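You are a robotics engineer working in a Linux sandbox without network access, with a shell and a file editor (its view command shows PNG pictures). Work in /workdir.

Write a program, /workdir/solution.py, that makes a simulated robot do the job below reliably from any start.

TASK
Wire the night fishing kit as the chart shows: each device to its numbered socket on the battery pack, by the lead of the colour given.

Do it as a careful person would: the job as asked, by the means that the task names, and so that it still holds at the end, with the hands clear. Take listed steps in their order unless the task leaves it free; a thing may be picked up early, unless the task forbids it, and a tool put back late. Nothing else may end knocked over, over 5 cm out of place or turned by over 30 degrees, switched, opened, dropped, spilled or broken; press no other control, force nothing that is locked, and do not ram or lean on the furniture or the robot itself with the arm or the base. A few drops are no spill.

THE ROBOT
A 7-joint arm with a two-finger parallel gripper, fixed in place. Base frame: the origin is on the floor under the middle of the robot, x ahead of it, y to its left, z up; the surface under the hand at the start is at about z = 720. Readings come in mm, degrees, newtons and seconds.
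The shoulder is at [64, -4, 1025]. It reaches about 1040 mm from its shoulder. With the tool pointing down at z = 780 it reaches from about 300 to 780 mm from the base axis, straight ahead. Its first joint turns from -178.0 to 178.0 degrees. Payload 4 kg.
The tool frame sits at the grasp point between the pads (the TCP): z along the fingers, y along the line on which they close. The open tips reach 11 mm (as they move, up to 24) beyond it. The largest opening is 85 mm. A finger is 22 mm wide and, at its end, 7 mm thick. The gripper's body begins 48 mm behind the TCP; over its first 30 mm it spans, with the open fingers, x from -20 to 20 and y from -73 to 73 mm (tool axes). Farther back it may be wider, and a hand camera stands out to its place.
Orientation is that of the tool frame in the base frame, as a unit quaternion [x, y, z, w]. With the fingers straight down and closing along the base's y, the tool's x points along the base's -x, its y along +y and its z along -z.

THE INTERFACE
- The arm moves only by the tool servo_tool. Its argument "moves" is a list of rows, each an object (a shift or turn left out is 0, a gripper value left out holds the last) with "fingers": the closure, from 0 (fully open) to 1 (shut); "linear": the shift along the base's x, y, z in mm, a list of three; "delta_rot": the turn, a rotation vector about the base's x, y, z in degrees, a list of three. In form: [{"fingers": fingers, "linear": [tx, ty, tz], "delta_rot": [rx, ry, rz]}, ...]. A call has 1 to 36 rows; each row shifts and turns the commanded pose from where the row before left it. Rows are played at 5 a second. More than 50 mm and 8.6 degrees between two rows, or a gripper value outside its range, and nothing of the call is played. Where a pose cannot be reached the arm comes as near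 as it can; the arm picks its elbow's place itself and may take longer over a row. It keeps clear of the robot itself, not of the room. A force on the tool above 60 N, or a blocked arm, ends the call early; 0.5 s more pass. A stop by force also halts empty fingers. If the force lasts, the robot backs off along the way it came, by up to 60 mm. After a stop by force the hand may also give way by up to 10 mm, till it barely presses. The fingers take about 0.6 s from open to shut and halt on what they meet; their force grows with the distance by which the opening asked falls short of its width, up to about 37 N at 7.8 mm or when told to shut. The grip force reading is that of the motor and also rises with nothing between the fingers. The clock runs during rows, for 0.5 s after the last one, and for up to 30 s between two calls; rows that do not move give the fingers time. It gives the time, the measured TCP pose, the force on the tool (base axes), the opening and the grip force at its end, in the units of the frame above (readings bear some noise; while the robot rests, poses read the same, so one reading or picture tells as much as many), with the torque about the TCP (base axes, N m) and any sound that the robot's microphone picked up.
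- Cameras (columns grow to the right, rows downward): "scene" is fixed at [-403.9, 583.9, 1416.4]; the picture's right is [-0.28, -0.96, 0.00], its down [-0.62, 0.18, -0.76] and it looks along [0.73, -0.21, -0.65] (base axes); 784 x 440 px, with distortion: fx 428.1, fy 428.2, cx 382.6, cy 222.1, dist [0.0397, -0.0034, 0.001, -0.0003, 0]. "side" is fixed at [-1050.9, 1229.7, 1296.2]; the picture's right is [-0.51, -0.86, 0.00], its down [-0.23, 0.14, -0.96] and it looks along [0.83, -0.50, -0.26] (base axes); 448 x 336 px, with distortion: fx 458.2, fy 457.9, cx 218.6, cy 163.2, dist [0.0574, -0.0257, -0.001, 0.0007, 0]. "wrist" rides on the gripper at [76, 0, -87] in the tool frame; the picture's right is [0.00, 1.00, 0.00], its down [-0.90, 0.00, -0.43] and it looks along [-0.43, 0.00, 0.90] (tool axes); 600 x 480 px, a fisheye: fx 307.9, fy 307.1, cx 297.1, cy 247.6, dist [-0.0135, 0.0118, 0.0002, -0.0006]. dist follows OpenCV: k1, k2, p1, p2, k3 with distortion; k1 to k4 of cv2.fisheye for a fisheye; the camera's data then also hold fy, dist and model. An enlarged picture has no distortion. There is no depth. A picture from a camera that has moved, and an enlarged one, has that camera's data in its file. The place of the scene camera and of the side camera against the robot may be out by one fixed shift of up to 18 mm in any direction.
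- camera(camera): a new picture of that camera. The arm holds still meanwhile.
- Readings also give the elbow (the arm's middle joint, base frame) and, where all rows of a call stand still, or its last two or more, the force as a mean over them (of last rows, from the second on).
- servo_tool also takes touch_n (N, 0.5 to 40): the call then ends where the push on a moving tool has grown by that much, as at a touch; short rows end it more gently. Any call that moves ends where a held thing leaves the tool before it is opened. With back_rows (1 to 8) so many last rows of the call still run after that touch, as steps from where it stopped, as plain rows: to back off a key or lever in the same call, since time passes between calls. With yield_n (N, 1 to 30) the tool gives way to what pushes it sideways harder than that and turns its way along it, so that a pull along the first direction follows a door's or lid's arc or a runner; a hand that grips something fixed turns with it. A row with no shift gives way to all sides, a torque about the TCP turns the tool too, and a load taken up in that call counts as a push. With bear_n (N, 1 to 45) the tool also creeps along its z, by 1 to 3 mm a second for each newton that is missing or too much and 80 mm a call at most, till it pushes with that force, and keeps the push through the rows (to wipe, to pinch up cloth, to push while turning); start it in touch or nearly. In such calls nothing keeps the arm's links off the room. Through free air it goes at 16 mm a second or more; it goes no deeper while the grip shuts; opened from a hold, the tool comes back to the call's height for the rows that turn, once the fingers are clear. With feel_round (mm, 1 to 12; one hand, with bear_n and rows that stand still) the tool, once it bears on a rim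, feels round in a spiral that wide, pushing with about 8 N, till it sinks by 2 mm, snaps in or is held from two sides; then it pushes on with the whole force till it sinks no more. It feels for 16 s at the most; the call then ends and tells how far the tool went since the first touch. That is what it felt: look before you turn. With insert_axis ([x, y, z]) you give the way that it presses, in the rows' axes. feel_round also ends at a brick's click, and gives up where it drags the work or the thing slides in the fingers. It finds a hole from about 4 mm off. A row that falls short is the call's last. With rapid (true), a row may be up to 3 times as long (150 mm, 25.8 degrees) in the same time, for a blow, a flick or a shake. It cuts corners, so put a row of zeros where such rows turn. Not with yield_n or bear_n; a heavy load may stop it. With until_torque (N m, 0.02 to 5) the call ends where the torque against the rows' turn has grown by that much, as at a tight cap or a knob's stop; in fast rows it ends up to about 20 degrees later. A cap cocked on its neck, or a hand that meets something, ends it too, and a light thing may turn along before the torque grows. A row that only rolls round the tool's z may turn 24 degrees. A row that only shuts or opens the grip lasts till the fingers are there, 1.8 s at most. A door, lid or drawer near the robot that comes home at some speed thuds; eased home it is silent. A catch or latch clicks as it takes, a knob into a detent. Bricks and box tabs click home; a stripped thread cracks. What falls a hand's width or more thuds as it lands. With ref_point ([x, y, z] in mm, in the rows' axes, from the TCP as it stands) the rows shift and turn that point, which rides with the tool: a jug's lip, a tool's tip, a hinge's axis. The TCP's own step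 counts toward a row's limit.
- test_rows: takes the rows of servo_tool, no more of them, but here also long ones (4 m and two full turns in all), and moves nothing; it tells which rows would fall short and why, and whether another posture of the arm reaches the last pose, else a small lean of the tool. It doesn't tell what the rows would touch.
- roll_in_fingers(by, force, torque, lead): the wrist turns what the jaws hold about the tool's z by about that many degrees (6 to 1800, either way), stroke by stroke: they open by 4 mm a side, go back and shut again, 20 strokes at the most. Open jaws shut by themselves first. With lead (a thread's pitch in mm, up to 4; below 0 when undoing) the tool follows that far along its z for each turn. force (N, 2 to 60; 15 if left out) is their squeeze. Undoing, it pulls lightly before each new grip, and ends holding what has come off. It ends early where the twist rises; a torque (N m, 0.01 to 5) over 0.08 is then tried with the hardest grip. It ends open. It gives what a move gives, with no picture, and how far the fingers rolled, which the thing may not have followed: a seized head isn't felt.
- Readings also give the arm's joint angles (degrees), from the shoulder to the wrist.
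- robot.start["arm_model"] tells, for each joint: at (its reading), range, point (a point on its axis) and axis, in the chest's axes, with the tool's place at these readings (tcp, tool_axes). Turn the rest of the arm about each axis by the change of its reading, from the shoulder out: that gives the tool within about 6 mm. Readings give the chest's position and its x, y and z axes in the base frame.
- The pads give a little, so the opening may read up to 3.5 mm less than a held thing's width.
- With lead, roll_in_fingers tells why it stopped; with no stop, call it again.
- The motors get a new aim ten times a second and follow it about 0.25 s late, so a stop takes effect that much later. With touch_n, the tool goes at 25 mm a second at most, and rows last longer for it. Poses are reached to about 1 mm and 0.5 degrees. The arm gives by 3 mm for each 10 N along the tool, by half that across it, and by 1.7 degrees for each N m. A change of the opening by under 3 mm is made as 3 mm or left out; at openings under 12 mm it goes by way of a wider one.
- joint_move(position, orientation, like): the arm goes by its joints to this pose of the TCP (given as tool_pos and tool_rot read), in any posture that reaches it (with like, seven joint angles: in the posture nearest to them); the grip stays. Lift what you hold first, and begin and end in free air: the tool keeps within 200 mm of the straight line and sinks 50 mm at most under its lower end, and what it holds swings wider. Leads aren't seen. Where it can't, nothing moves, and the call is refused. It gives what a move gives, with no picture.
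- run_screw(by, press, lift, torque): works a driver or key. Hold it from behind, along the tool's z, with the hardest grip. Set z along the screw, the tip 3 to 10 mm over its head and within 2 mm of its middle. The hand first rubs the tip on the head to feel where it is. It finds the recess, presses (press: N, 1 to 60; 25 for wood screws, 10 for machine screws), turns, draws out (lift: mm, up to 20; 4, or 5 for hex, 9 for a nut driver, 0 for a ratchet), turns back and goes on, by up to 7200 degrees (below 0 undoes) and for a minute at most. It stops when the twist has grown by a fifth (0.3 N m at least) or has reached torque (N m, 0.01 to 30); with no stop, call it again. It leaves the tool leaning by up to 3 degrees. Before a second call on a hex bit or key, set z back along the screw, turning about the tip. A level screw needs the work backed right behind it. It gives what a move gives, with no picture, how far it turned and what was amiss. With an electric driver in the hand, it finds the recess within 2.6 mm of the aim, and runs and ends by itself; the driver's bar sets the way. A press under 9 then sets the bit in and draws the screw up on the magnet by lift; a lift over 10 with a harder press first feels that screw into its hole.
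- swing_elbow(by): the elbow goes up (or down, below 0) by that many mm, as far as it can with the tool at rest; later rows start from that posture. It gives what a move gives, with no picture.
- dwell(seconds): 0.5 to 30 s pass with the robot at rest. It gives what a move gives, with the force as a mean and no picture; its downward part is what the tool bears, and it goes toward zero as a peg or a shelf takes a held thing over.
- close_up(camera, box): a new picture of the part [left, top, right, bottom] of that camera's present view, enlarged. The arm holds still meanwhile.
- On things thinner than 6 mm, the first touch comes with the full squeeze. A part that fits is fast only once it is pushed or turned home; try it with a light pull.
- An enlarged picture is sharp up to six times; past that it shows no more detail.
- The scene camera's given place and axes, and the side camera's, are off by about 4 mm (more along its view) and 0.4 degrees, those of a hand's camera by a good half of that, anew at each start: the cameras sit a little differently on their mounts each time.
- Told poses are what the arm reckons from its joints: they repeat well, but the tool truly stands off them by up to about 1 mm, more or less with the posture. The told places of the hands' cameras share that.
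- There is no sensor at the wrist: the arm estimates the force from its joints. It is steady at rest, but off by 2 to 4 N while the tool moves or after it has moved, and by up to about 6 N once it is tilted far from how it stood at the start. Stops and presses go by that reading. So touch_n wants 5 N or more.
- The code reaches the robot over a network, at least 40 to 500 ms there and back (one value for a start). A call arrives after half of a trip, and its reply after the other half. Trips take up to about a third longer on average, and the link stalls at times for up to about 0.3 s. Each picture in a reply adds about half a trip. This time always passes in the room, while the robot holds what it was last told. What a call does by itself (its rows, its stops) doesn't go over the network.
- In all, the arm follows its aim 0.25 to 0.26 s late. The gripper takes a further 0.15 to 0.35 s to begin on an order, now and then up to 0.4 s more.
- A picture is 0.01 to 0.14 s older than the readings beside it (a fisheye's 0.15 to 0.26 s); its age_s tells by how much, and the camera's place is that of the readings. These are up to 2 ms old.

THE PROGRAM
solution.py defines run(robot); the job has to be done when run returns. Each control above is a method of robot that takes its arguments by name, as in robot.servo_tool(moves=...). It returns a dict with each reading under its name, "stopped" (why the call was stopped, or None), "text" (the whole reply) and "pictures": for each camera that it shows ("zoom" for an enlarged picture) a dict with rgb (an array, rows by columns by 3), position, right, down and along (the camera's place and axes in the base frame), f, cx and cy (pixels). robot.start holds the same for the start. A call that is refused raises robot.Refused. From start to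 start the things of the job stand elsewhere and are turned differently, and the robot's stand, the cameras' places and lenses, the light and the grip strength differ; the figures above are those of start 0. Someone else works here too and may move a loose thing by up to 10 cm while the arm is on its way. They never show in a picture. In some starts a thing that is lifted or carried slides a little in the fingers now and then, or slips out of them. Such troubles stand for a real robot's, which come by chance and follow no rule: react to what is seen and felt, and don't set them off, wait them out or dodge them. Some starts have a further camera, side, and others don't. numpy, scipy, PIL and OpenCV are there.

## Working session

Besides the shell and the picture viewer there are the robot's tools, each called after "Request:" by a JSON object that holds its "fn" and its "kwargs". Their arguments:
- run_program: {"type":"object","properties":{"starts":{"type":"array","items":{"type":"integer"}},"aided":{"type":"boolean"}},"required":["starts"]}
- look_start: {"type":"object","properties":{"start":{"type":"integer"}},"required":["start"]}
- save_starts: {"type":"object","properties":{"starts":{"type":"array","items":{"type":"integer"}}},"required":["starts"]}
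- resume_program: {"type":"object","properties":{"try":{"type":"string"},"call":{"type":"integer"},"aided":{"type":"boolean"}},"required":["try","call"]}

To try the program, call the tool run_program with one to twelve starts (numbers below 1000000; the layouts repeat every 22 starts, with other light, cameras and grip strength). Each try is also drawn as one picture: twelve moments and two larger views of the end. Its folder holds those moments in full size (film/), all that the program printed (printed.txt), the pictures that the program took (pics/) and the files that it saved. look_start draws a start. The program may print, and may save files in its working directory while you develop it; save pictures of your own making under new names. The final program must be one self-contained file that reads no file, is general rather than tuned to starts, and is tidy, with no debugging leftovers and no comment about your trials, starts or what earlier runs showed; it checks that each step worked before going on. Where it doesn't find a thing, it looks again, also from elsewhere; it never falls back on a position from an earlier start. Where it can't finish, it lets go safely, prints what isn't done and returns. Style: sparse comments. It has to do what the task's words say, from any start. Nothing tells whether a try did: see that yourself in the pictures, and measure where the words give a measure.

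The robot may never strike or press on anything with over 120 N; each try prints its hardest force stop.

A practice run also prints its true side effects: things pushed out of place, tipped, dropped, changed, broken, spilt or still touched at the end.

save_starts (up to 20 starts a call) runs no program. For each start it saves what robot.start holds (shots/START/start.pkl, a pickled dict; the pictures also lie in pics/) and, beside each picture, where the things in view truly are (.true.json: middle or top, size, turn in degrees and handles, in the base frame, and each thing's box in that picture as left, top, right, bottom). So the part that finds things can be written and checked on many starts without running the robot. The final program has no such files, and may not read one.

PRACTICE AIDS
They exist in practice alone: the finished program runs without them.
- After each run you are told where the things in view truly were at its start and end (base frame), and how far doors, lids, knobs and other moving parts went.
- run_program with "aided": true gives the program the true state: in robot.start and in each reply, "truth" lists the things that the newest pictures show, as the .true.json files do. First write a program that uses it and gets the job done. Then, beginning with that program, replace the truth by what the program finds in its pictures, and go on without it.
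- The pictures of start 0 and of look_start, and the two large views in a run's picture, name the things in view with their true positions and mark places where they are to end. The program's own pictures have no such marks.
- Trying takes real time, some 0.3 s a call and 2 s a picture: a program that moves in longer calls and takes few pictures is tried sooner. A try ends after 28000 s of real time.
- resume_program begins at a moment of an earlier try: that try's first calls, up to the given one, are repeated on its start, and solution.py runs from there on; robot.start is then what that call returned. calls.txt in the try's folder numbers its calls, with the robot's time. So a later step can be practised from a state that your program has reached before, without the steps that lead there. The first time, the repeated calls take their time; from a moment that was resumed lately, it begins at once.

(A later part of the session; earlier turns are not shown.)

View /workdir/v/scene0.png

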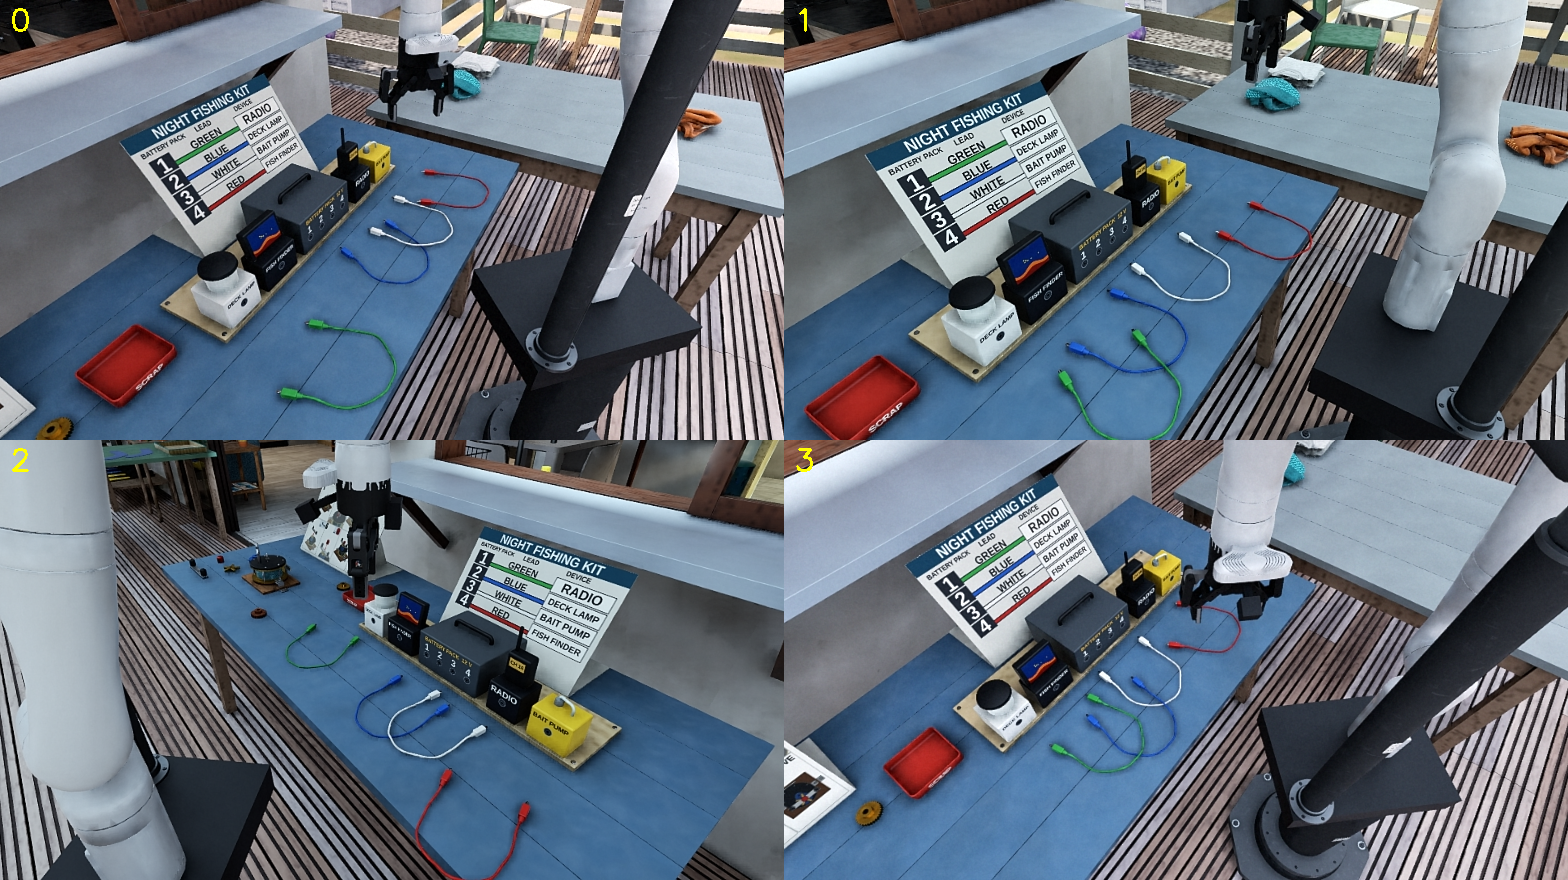

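View /workdir/v/scene1.png

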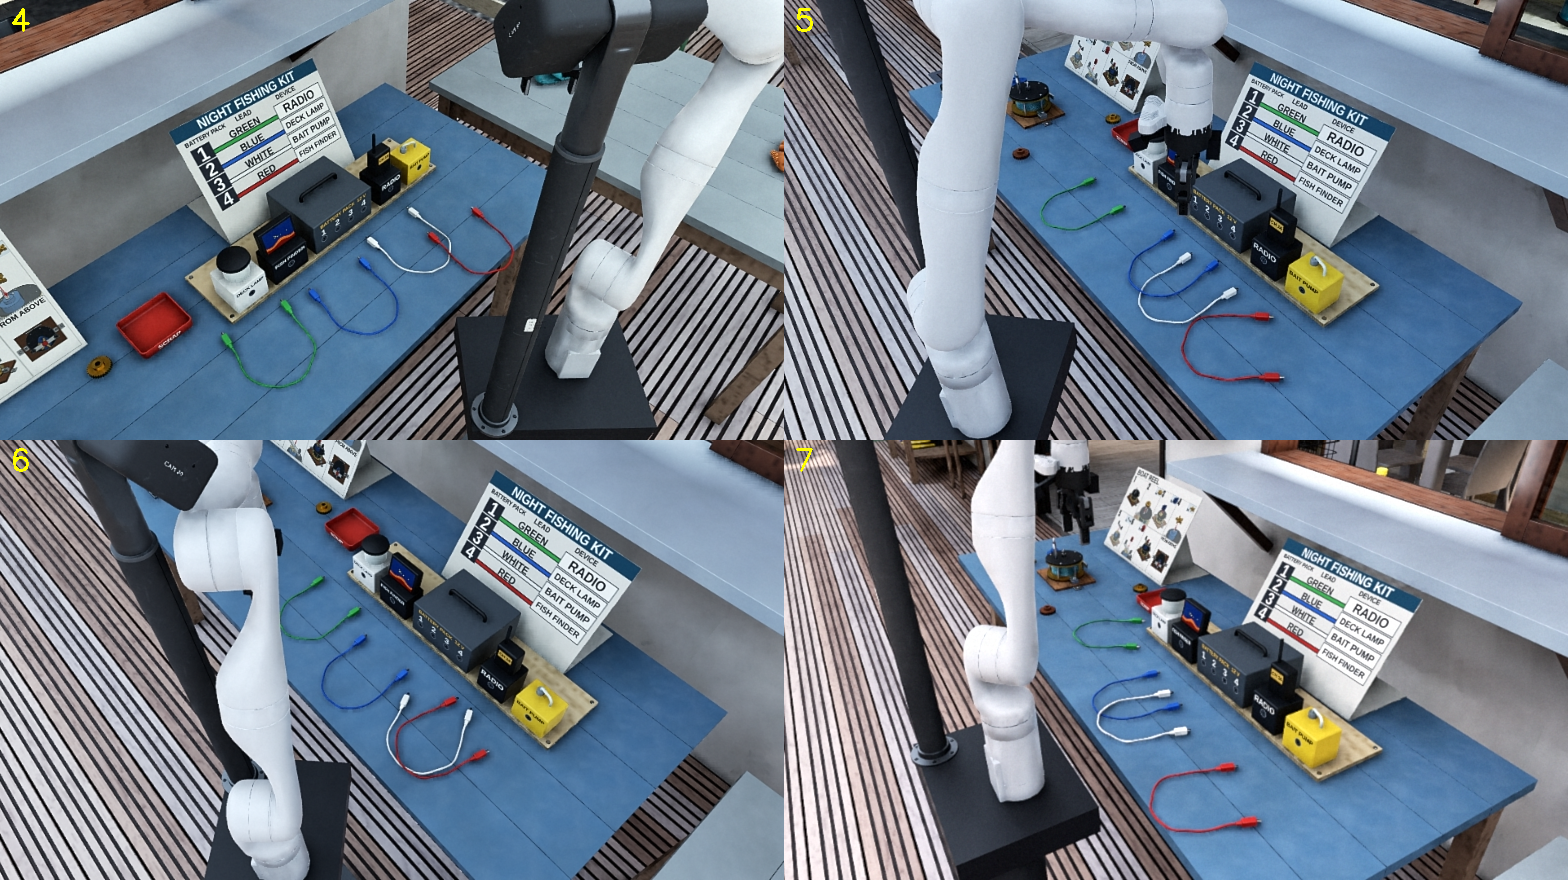

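View /workdir/v/scene2.png

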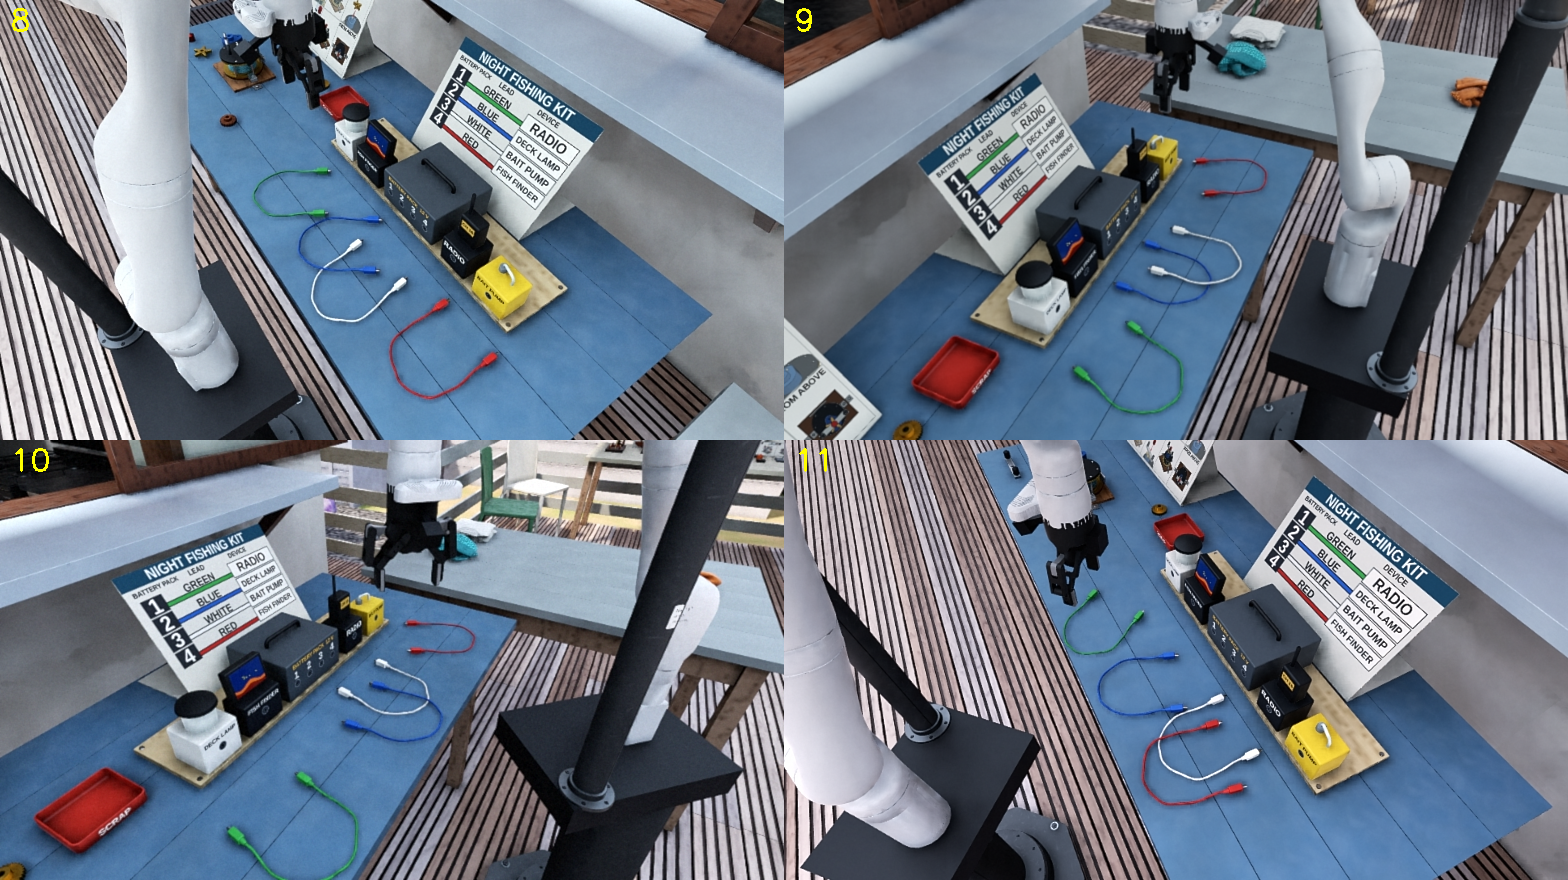

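View /workdir/v/scene3.png

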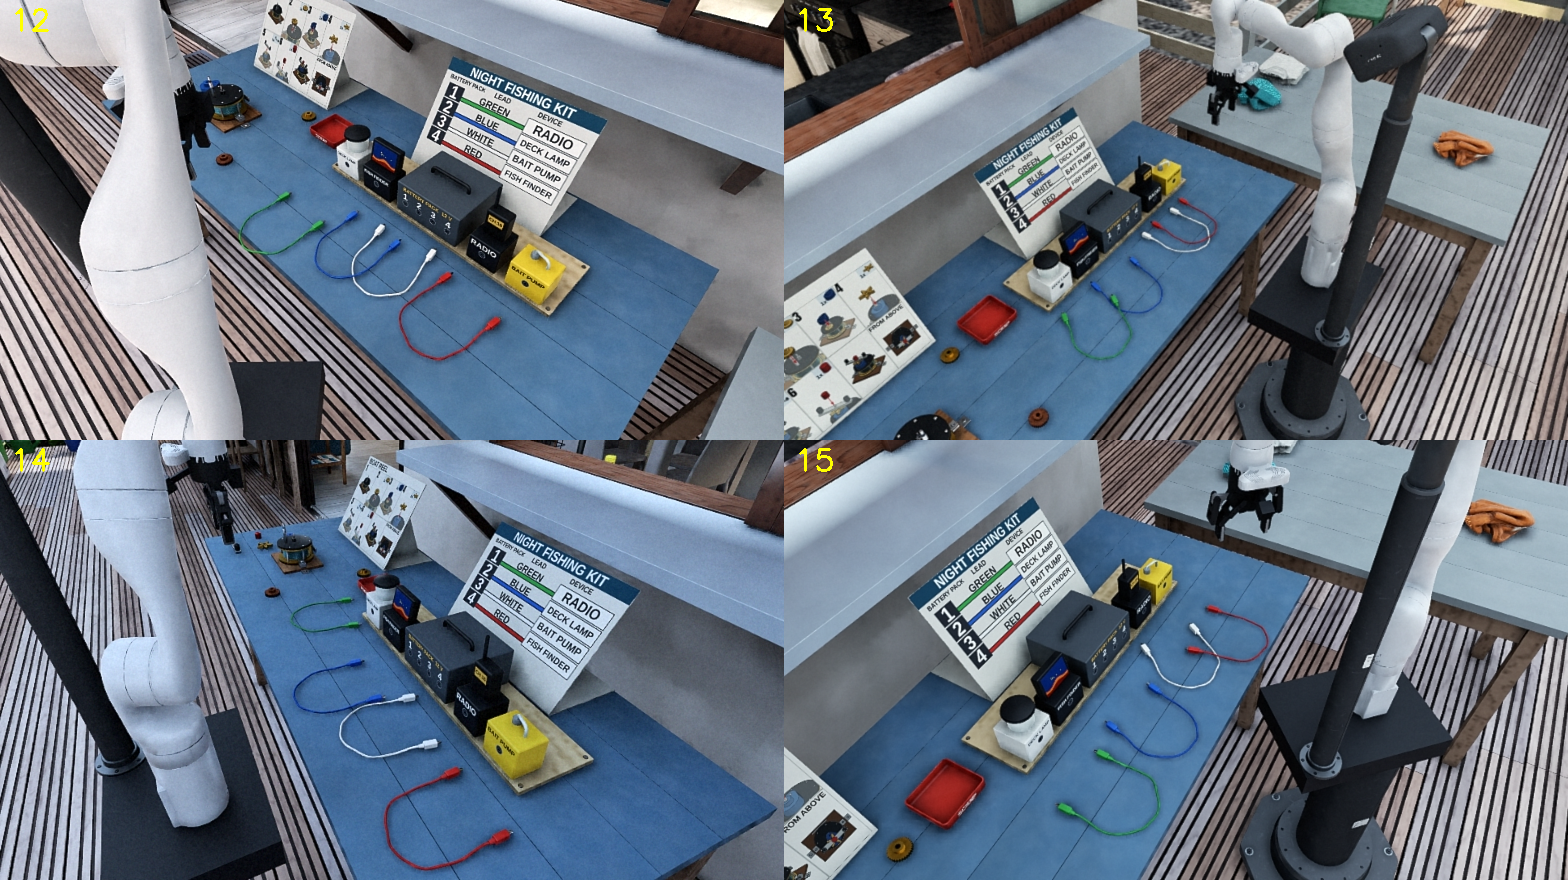

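View /workdir/v/scene4.png

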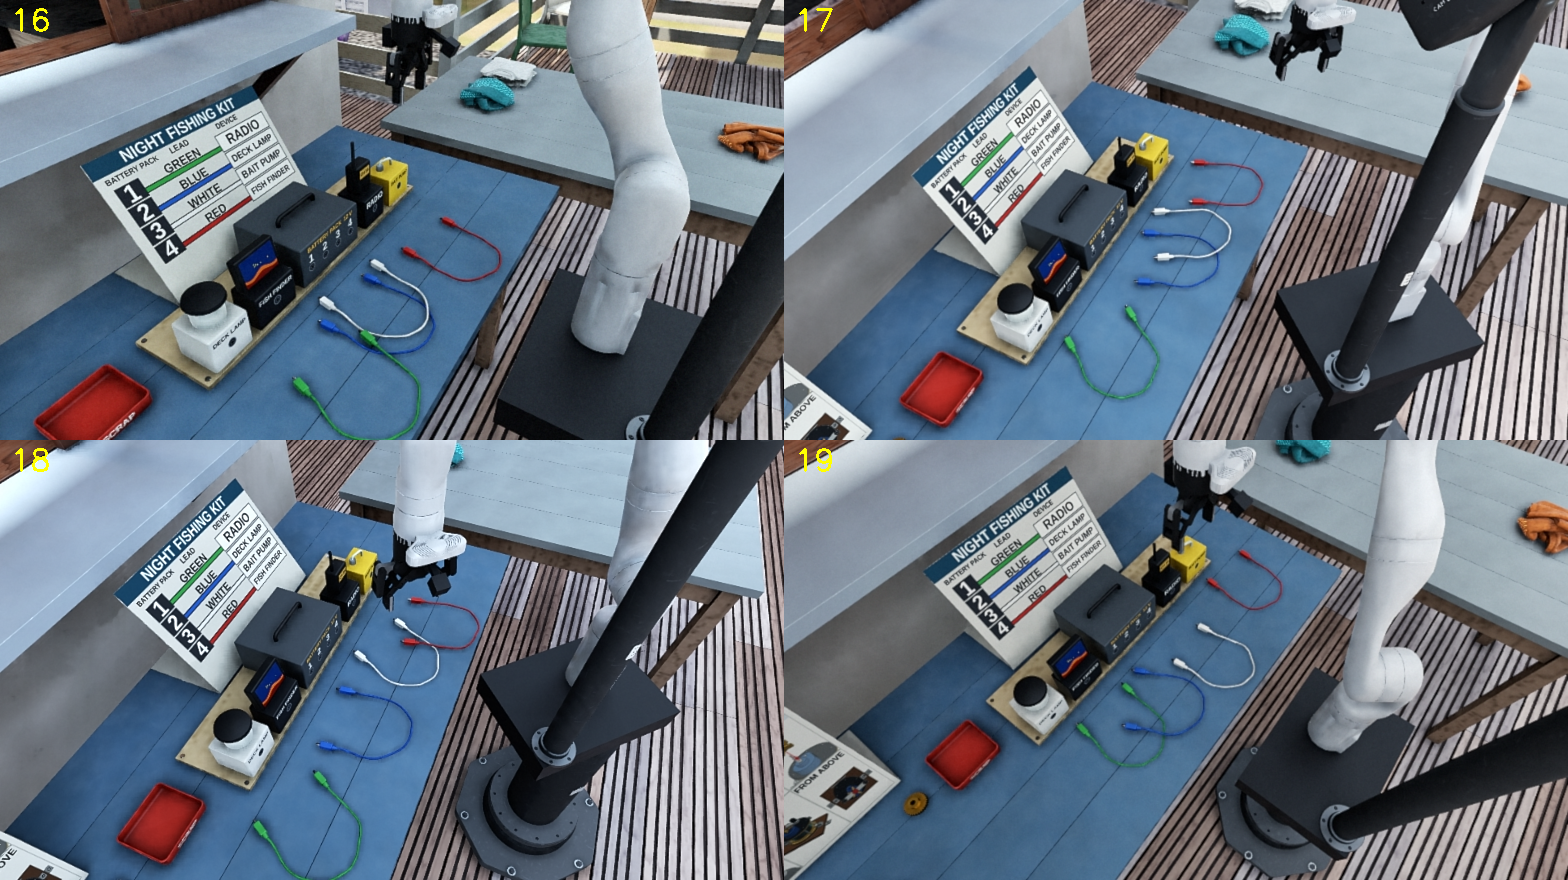

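View /workdir/v/scene5.png

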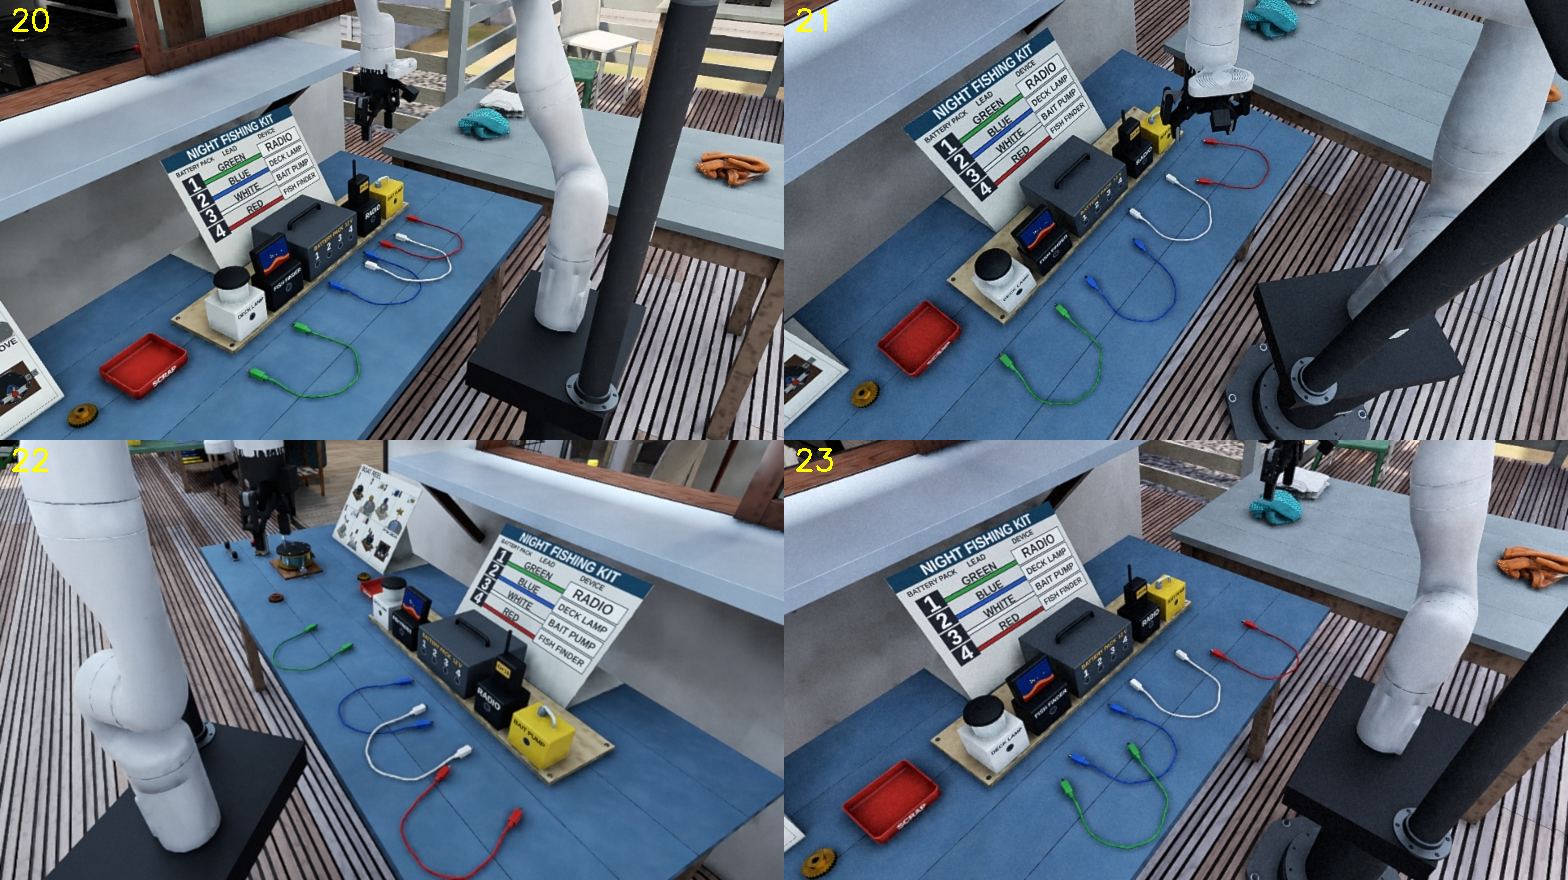

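```bash
cd /workdir; mkdir -p dev; cat > dev/geo.py <<'E'
import numpy as np, cv2, pickle, json
def rays(p, uv):
    uv=np.asarray(uv,float).reshape(-1,1,2)
    K=np.array([[p['f'],0,p['cx']],[0,p.get('fy',p['f']),p['cy']],[0,0,1.]])
    d=p.get('dist')
    if d is None: n=((uv[:,0]-[p['cx'],p['cy']])/[p['f'],p.get('fy',p['f'])])
    elif p['model']=='fisheye': n=cv2.fisheye.undistortPoints(uv,K,np.array(d,float))[:,0]
    else: n=cv2.undistortPoints(uv,K,np.array(d,float))[:,0]
    R=np.array([p['right'],p['down'],p['along']],float)
    r=np.c_[n,np.ones(len(n))]@R
    return r/np.linalg.norm(r,axis=1,keepdims=True)
def onz(p,uv,z):
    r=rays(p,uv); o=np.array(p['position'],float)
    return o+r*((z-o[2])/r[:,2])[:,None]
def proj(p,P):
    P=np.asarray(P,float); sh=P.shape[:-1]
    R=np.array([p['right'],p['down'],p['along']],float)
    c=(P.reshape(-1,3)-np.array(p['position'],float))@R.T
    d=p.get('dist')
    if d is not None and p['model']=='fisheye':
        r=np.hypot(c[:,0],c[:,1])+1e-9; th=np.arctan2(r,c[:,2]); t2=th*th
        td=th*(1+t2*(d[0]+t2*(d[1]+t2*(d[2]+t2*d[3]))))
        x,y=c[:,0]/r*td,c[:,1]/r*td
    else:
        x,y=c[:,0]/c[:,2],c[:,1]/c[:,2]
        if d is not None:
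            r2=x*x+y*y; k=1+r2*(d[0]+r2*(d[1]+r2*d[4]))
            x,y=x*k+2*d[2]*x*y+d[3]*(r2+2*x*x), y*k+d[2]*(r2+2*y*y)+2*d[3]*x*y
    return np.stack([x*p['f']+p['cx'],y*p.get('fy',p['f'])+p['cy']],-1).reshape(sh+(2,))
def ortho(p,o,a,b,w,h,res):
    u,v=np.meshgrid(np.arange(int(w/res))*res,np.arange(int(h/res))*res)
    P=np.asarray(o,float)+u[...,None]*np.asarray(a,float)+v[...,None]*np.asarray(b,float)
    m=proj(p,P).astype(np.float32)
    return cv2.remap(p['rgb'],m[...,0],m[...,1],cv2.INTER_CUBIC)
def load(i): return pickle.load(open(f'/workdir/shots/{i}/start.pkl','rb'))
def loadpic(path):
    p=json.load(open(path+'.json')); p['rgb']=cv2.imread(path+'.png')[:,:,::-1].copy(); return p
E
python3 -c "
import sys; sys.path.insert(0,'dev')
from geo import *
s=load(0); p=s['pictures']['scene']
print(onz(p,[(160,305),(226,343),(394,165)],730))
print(onz(p,[(519,161),(333,114),(400,420)],720))
for i in range(24):
    t=json.load(open(f'shots/{i}/pics/000_scene.true.json'))['things']
    print(i,[(x['name'][0],[int(c) for c in x['centre']],x['yaw'],x['tilt']) for x in t if 'plug' in x['name']], set(x['name'] for x in t if 'plug' not in x['name'] and 'lead' not in x['name']))
"
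```

```text
[[251.93871857 858.26162994 730.        ]
 [122.97266218 733.41129215 730.        ]
 [615.45727845 255.53108935 730.        ]]
[[ 546.40376983 -117.24414315  720.        ]
 [1009.61919437  361.36901241  720.        ]
 [ -97.66764818  466.3803891   720.        ]]
0 [('b', [306, 468, 726], -61.0, 90), ('b', [375, 339, 726], -60.0, 90), ('r', [436, 222, 726], -25.0, 90), ('r', [567, 162, 726], -25.0, 90), ('g', [-1, 634, 726], -28.0, 90), ('g', [127, 568, 726], -27.0, 90), ('w', [358, 382, 726], -42.0, 90), ('w', [467, 286, 726], -42.0, 90)] set()
1 [('b', [522, 387, 726], -81.0, 90), ('b', [544, 245, 726], -81.0, 90), ('r', [452, -29, 726], -94.0, 90), ('r', [442, -173, 726], -94.0, 90), ('g', [496, 446, 726], -111.0, 90), ('g', [445, 310, 727], -112.0, 88), ('w', [552, 165, 726], -102.0, 90), ('w', [523, 24, 726], -102.0, 90)] set()
2 [('b', [371, 523, 726], -40.0, 90), ('b', [484, 428, 726], -43.0, 90), ('r', [490, 238, 726], -24.0, 90), ('r', [621, 178, 726], -24.0, 90), ('g', [109, 739, 726], -21.0, 90), ('g', [243, 688, 726], -21.0, 90), ('w', [464, 476, 726], -48.0, 90), ('w', [560, 368, 726], -48.0, 90)] set()
3 [('b', [188, 608, 726], -50.0, 90), ('b', [278, 495, 727], -50.0, 89), ('r', [378, 391, 726], -16.0, 90), ('r', [517, 350, 726], -16.0, 90), ('g', [128, 686, 726], -34.0, 90), ('g', [247, 605, 726], -34.0, 90), ('w', [305, 576, 726], -48.0, 90), ('w', [401, 468, 726], -48.0, 90)] set()
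4 [('b', [240, 528, 726], -52.0, 90), ('b', [328, 414, 726], -52.0, 90), ('r', [403, 243, 727], -54.0, 88), ('r', [484, 124, 726], -56.0, 90), ('g', [129, 706, 726], -55.0, 90), ('g', [211, 588, 726], -55.0, 90), ('w', [393, 393, 726], -48.0, 90), ('w', [490, 287, 726], -48.0, 90)] set()
5 [('b', [313, 517, 726], -37.0, 90), ('b', [425, 426, 726], -38.0, 90), ('r', [536, 293, 726], -87.0, 90), ('r', [554, 148, 726], -83.0, 90), ('g', [78, 700, 726], -47.0, 90), ('g', [176, 595, 726], -47.0, 90), ('w', [361, 443, 726], -39.0, 90), ('w', [467, 348, 726], -48.0, 90)] set()
6 [('b', [154, 552, 726], -41.0, 90), ('b', [262, 457, 726], -41.0, 90), ('r', [375, 390, 726], -59.0, 90), ('r', [440, 261, 726], -58.0, 90), ('g', [26, 739, 726], -43.0, 90), ('g', [132, 641, 726], -43.0, 90), ('w', [272, 386, 726], -20.0, 90), ('w', [417, 355, 726], -16.0, 90)] set()
7 [('b', [469, 221, 726], -99.0, 90), ('b', [445, 79, 726], -99.0, 90), ('r', [435, -148, 726], -110.0, 90), ('r', [385, -283, 726], -110.0, 90), ('g', [569, 482, 726], -124.0, 90), ('g', [488, 363, 726], -124.0, 90), ('w', [453, 134, 726], -106.0, 90), ('w', [413, -5, 726], -106.0, 90)] set()
8 [('b', [508, 130, 726], -127.0, 90), ('b', [421, 15, 726], -127.0, 90), ('r', [497, -142, 726], -89.0, 90), ('r', [499, -286, 726], -89.0, 90), ('g', [490, 340, 726], -124.0, 90), ('g', [411, 220, 726], -124.0, 90), ('w', [432, 90, 726], -81.0, 90), ('w', [456, -52, 726], -81.0, 90)] set()
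9 [('b', [501, 170, 726], -90.0, 90), ('b', [501, 26, 726], -90.0, 90), ('r', [446, -209, 726], -59.0, 90), ('r', [520, -333, 726], -59.0, 90), ('g', [470, 398, 726], -107.0, 90), ('g', [428, 260, 726], -107.0, 90), ('w', [452, 97, 726], -85.0, 90), ('w', [462, -47, 726], -86.0, 90)] set()
10 [('b', [222, 518, 726], -38.0, 90), ('b', [336, 430, 726], -38.0, 90), ('r', [455, 297, 726], -15.0, 90), ('r', [594, 260, 726], -15.0, 90), ('g', [21, 749, 726], -54.0, 90), ('g', [105, 632, 726], -54.0, 90), ('w', [332, 511, 726], -52.0, 90), ('w', [421, 398, 726], -52.0, 90)] set()
11 [('b', [355, 507, 726], -64.0, 90), ('b', [417, 377, 726], -64.0, 90), ('r', [500, 364, 726], -54.0, 90), ('r', [580, 244, 726], -56.0, 90), ('g', [104, 631, 726], -13.0, 90), ('g', [244, 600, 726], -13.0, 90), ('w', [495, 428, 726], -45.0, 90), ('w', [595, 325, 726], -46.0, 90)] set()
12 [('b', [202, 612, 726], -43.0, 90), ('b', [307, 514, 726], -43.0, 90), ('r', [419, 418, 726], -53.0, 90), ('r', [506, 303, 726], -53.0, 90), ('g', [18, 684, 726], -47.0, 90), ('g', [117, 579, 726], -47.0, 90), ('w', [272, 563, 726], -34.0, 90), ('w', [392, 484, 726], -33.0, 90)] set()
13 [('b', [568, 383, 726], -103.0, 90), ('b', [535, 243, 726], -103.0, 90), ('r', [572, 76, 726], -94.0, 90), ('r', [564, -67, 726], -96.0, 90), ('g', [563, 517, 726], -120.0, 90), ('g', [491, 392, 726], -120.0, 90), ('w', [569, 133, 726], -90.0, 90), ('w', [561, -11, 726], -91.0, 90)] set()
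14 [('b', [459, 270, 726], -95.0, 90), ('b', [446, 126, 726], -95.0, 90), ('r', [486, -125, 726], -90.0, 90), ('r', [486, -269, 726], -90.0, 90), ('g', [558, 572, 726], -105.0, 90), ('g', [522, 433, 726], -105.0, 90), ('w', [514, 97, 726], -101.0, 90), ('w', [486, -44, 726], -101.0, 90)] set()
15 [('b', [165, 572, 726], -57.0, 90), ('b', [244, 451, 726], -57.0, 90), ('r', [333, 322, 727], -31.0, 88), ('r', [458, 225, 726], -40.0, 90), ('g', [-4, 708, 726], -45.0, 90), ('g', [99, 607, 726], -45.0, 90), ('w', [370, 437, 726], -77.0, 90), ('w', [404, 297, 726], -75.0, 90)] set()
16 [('b', [480, 222, 726], -90.0, 90), ('b', [480, 78, 726], -90.0, 90), ('r', [452, -34, 726], -100.0, 90), ('r', [427, -176, 726], -100.0, 90), ('g', [443, 347, 726], -105.0, 90), ('g', [404, 208, 727], -106.0, 89), ('w', [516, 178, 726], -101.0, 90), ('w', [490, 36, 726], -101.0, 90)] set()
17 [('b', [289, 484, 726], -23.0, 90), ('b', [422, 428, 726], -23.0, 90), ('r', [482, 282, 726], -23.0, 90), ('r', [615, 227, 726], -23.0, 90), ('g', [189, 678, 726], -78.0, 90), ('g', [219, 537, 726], -78.0, 90), ('w', [342, 420, 726], -14.0, 90), ('w', [481, 383, 726], -15.0, 90)] set()
18 [('b', [133, 602, 726], -36.0, 90), ('b', [249, 516, 726], -36.0, 90), ('r', [323, 321, 727], -31.0, 88), ('r', [445, 246, 726], -32.0, 90), ('g', [18, 770, 726], -70.0, 90), ('g', [69, 635, 726], -70.0, 90), ('w', [330, 450, 726], -66.0, 90), ('w', [388, 319, 726], -66.0, 90)] set()
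19 [('b', [427, 263, 727], -63.0, 89), ('b', [503, 137, 726], -63.0, 90), ('r', [518, -204, 726], -96.0, 90), ('r', [504, -347, 726], -96.0, 90), ('g', [512, 336, 726], -96.0, 90), ('g', [497, 193, 726], -96.0, 90), ('w', [438, 60, 726], -86.0, 90), ('w', [451, -65, 726], -83.0, 90)] set()
20 [('b', [520, 145, 726], -90.0, 90), ('b', [521, 1, 726], -90.0, 90), ('r', [513, -59, 726], -87.0, 90), ('r', [519, -202, 726], -87.0, 90), ('g', [487, 442, 726], -85.0, 90), ('g', [499, 298, 726], -85.0, 90), ('w', [497, 37, 726], -89.0, 90), ('w', [498, -107, 726], -89.0, 90)] {'wiring chart'}
21 [('b', [236, 581, 726], -57.0, 90), ('b', [315, 461, 726], -57.0, 90), ('r', [476, 266, 726], -20.0, 90), ('r', [612, 218, 726], -20.0, 90), ('g', [92, 763, 726], -52.0, 90), ('g', [179, 649, 726], -52.0, 90), ('w', [406, 458, 726], -49.0, 90), ('w', [500, 349, 726], -49.0, 90)] set()
22 [('b', [306, 468, 726], -61.0, 90), ('b', [375, 340, 726], -60.0, 90), ('r', [436, 223, 726], -25.0, 90), ('r', [567, 162, 726], -25.0, 90), ('g', [-1, 634, 726], -28.0, 90), ('g', [127, 568, 726], -27.0, 90), ('w', [358, 382, 726], -42.0, 90), ('w', [467, 286, 726], -42.0, 90)] set()
23 [('b', [522, 387, 726], -81.0, 90), ('b', [544, 245, 726], -81.0, 90), ('r', [452, -29, 726], -94.0, 90), ('r', [442, -173, 726], -94.0, 90), ('g', [496, 445, 726], -111.0, 90), ('g', [445, 310, 727], -112.0, 88), ('w', [552, 165, 726], -102.0, 90), ('w', [523, 24, 726], -102.0, 90)] set()
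```

```bash
cd /workdir; cat > solution.py <<'E'
import numpy as np
from scipy.spatial.transform import Rotation as Rot
Z=np.array([0,0,1.])
def frame(n,tilt):
    t=np.radians(tilt); z=-Z*np.cos(t)+n*np.sin(t); x=-n*np.cos(t)-Z*np.sin(t)
    return Rot.from_matrix(np.c_[x,np.cross(z,x),z])
def run(robot):
    st={'r':robot.start}
    def go(p,R,f=None):
        r=st['r']; p0=np.array(r['tool_pos']); R0=Rot.from_quat(r['tool_rot'])
        d=np.array(p)-p0; w=(R*R0.inv()).as_rotvec(degrees=True)
        k=int(max(np.linalg.norm(d)/35,np.linalg.norm(w)/7))+1
        rows=[dict(linear=list(d/k),delta_rot=list(w/k)) for _ in range(k)]
        if f is not None:
            for x in rows: x['fingers']=f
        st['r']=robot.servo_tool(moves=rows); print(st['r']['text'], list(st['r']['pictures']))
    n=np.array([.697,.717,0]); u=np.array([.717,-.697,0]); c=np.array([369,494,0.])
    go(c-n*120+Z*1000,frame(n,0))
    robot.camera(camera='wrist')
    for s in (-220,0,220):
        go(c+u*s-n*60+Z*830,frame(n,30))
        r=robot.camera(camera='wrist')
        r=robot.close_up(camera='wrist',box=[150,100,450,340]); print(r['text'])
        print({k:(v if k!='rgb' else v.shape) for k,v in r['pictures']['zoom'].items()})
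    go(np.array([358,382,790.]),frame(n,0))
    robot.camera(camera='wrist')
    robot.close_up(camera='wrist',box=[200,200,400,360])
    go(np.array([358,382,770.]),frame(np.array([.717,-.697,0]),0))
    robot.camera(camera='wrist')
    robot.close_up(camera='wrist',box=[200,220,400,380])
    go(np.array([358,382,900.]),frame(n,0))
E
```

```text
(no output)
```

Request:
{"fn": "run_program", "kwargs": {"starts": [0], "aided": true}}

```text
start 0: the program ran to its end; ended at 18 s after 18 calls; force stops 0; side effects: none; picture: runs/003_start0/film.png
truly, at the start (base frame, mm): blue lead middle [246.0, 354.0, 723.0]; blue plug middle [306.0, 468.0, 726.0], turned -61.0 degrees; blue plug middle [375.0, 339.0, 726.0], turned -60.0 degrees; red lead middle [456.0, 95.0, 723.0]; red plug middle [436.0, 222.0, 726.0], turned -25.0 degrees; red plug middle [567.0, 162.0, 726.0], turned -25.0 degrees; green lead middle [14.0, 506.0, 723.0]; green plug middle [-1.0, 634.0, 726.0], turned -28.0 degrees; green plug middle [127.0, 568.0, 726.0], turned -27.0 degrees; white lead middle [342.0, 254.0, 724.0]; white plug middle [358.0, 382.0, 726.0], turned -42.0 degrees; white plug middle [467.0, 286.0, 726.0], turned -42.0 degrees
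truly, at the end (base frame, mm): blue lead middle [246.0, 354.0, 723.0]; blue plug middle [306.0, 468.0, 726.0], turned -61.0 degrees; blue plug middle [375.0, 339.0, 726.0], turned -60.0 degrees; red lead middle [456.0, 95.0, 723.0]; red plug middle [436.0, 222.0, 726.0], turned -25.0 degrees; red plug middle [567.0, 162.0, 726.0], turned -25.0 degrees; green lead middle [14.0, 506.0, 723.0]; green plug middle [-1.0, 634.0, 726.0], turned -28.0 degrees; green plug middle [127.0, 568.0, 726.0], turned -27.0 degrees; white lead middle [342.0, 254.0, 724.0]; white plug middle [358.0, 382.0, 726.0], turned -42.0 degrees; white plug middle [467.0, 286.0, 726.0], turned -42.0 degrees; wiring chart middle [587.0, 688.0, 853.0], turned -46.0 degrees
78.1, 33.8, 18.9, 120.0, 45.0, -1.7, 115.6]
elbow: [114.1, 230.0, 1373.0]
joints allow a turn about the tool's z of: [360.0, -100.0]
chest position: [0.0, 0.0, 1024.8]
chest axes: [[1.0, 0.0, 0.0], [0.0, 1.0, 0.0], [0.0, 0.0, 1.0]] []
1.67 times; it has an f, cx and cy of its own
{'position': array([252.8, 371.8, 867.6]), 'right': array([-0.7184,  0.6956,  0.0051]), 'down': array([0.3959, 0.4028, 0.8253]), 'along': array([ 0.5719,  0.5949, -0.5647]), 'f': 513.9, 'cx': 292.8, 'cy': 360.7, 'age_s': 0.215, 'rgb': (600, 600, 3)}
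t: 8.8
tool_pos: [485.7, 297.4, 830.1]
tool_rot: [-0.376, 0.889, 0.101, 0.239]
ft_force: [0.7, 0.2, 0.1]
ft_torque: [-0.01, -0.12, 0.23]
width: 85.2
gripper_force: 0.1
joint angles: [30.4, 32.7, 0.3, 120.6, 72.8, -8.4, 121.0]
elbow: [259.3, 110.0, 1379.1]
joints allow a turn about the tool's z of: [360.0, -60.0]
chest position: [0.0, 0.0, 1024.8]
chest axes: [[1.0, -0.0001, 0.0], [0.0001, 1.0, 0.0], [0.0, 0.0, 1.0]] []
1.67 times; it has an f, cx and cy of its own
{'position': array([410.8, 218.5, 867.1]), 'right': array([-0.7176,  0.6964,  0.0021]), 'down': array([0.3947, 0.4043, 0.825 ]), 'along': array([ 0.5737,  0.593 , -0.5651]), 'f': 513.9, 'cx': 292.8, 'cy': 360.7, 'age_s': 0.218, 'rgb': (600, 600, 3)}
t: 11.1
tool_pos: [357.3, 382.5, 790.3]
tool_rot: [-0.387, 0.922, -0.003, -0.001]
ft_force: [2.7, -0.8, 0.3]
ft_torque: [0.22, 0.08, 0.1]
width: 85.2
gripper_force: 0.1
joint angles: [25.9, 51.2, -44.5, 96.3, 44.3, 52.0, 136.8]
elbow: [356.1, 134.9, 1292.1]
joints allow a turn about the tool's z of: [360.0, -50.0]
chest position: [0.0, 0.0, 1024.8]
chest axes: [[1.0, 0.0, 0.0], [0.0, 1.0, 0.0], [0.0, 0.0, 1.0]] []
t: 14.4
tool_pos: [359.5, 382.5, 768.8]
tool_rot: [0.376, 0.927, 0.0, -0.001]
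ft_force: [-0.1, 0.5, 1.0]
ft_torque: [-0.32, 0.01, 0.03]
width: 85.2
gripper_force: 0.0
joint angles: [38.1, 46.6, -21.7, 97.4, 24.2, 40.6, 63.5]
elbow: [302.8, 182.9, 1315.1]
joints allow a turn about the tool's z of: [310.0, -140.0]
chest position: [0.0, 0.0, 1024.8]
chest axes: [[1.0, 0.0, 0.0], [0.0, 1.0, 0.0], [0.0, 0.0, 1.0]] []
t: 17.7
tool_pos: [357.7, 381.9, 901.2]
tool_rot: [-0.39, 0.921, 0.002, 0.004]
ft_force: [1.6, 0.3, -1.9]
ft_torque: [-0.07, 0.16, 0.11]
width: 85.2
gripper_force: 0.2
joint angles: [21.8, 42.0, -51.6, 90.7, 35.7, 64.5, 144.0]
elbow: [321.1, 96.0, 1340.9]
joints allow a turn about the tool's z of: [360.0, -50.0]
chest position: [0.0, 0.0, 1024.8]
chest axes: [[1.0, 0.0, 0.0], [0.0, 1.0, 0.0], [0.0, 0.0, 1.0]] []
```

```bash
cd /workdir; ls -R runs/003_start0; cat runs/003_start0/calls.txt; cd runs/003_start0/pics; python3 -c "
import cv2,glob,numpy as np
fs=sorted(glob.glob('*.png')); print(fs)
ims=[cv2.imread(f) for f in fs]
w=[i for f,i in zip(fs,ims) if 'wrist' in f and i.shape[0]==480]
z=[i for f,i in zip(fs,ims) if i.shape[0]==600]
print(len(w),len(z))
w=w[-6:]
cv2.imwrite('/workdir/v/a.png',np.vstack([np.hstack(w[:3]),np.hstack(w[3:6])]))
z=z+[z[0]*0]
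cv2.imwrite('/workdir/v/b.png',np.vstack([np.hstack(z[:3]),np.hstack(z[3:6])]))
"
```

```text
runs/003_start0:
calls.txt
film
film.png
pics
printed.txt
solution.py

runs/003_start0/film:
00_0s.png
01_0s.png
02_7s.png
03_7s.png
04_7s.png
05_7s.png
06_14s.png
07_14s.png
08_14s.png
09_14s.png
10_18s.png
11_18s.png

runs/003_start0/pics:
000_scene.json
000_scene.png
000_side.json
000_side.png
000_wrist.json
000_wrist.png
002_wrist.json
002_wrist.png
004_wrist.json
004_wrist.png
005_zoom.json
005_zoom.png
008_wrist.json
008_wrist.png
009_zoom.json
009_zoom.png
011_wrist.json
011_wrist.png
012_zoom.json
012_zoom.png
014_wrist.json
014_wrist.png
015_zoom.json
015_zoom.png
018_wrist.json
018_wrist.png
019_zoom.json
019_zoom.png
1 2.0 s servo_tool
2 2.0 s camera
3 4.5 s servo_tool
4 4.6 s camera
5 4.7 s close_up
6 6.7 s servo_tool
7 6.7 s camera
8 6.8 s close_up
9 8.8 s servo_tool
10 8.8 s camera
11 8.9 s close_up
12 11.1 s servo_tool
13 11.1 s camera
14 11.2 s close_up
15 14.4 s servo_tool
16 14.4 s camera
17 14.5 s close_up
18 17.7 s servo_tool
['000_scene.png', '000_side.png', '000_wrist.png', '002_wrist.png', '004_wrist.png', '005_zoom.png', '008_wrist.png', '009_zoom.png', '011_wrist.png', '012_zoom.png', '014_wrist.png', '015_zoom.png', '018_wrist.png', '019_zoom.png']
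7 5
```

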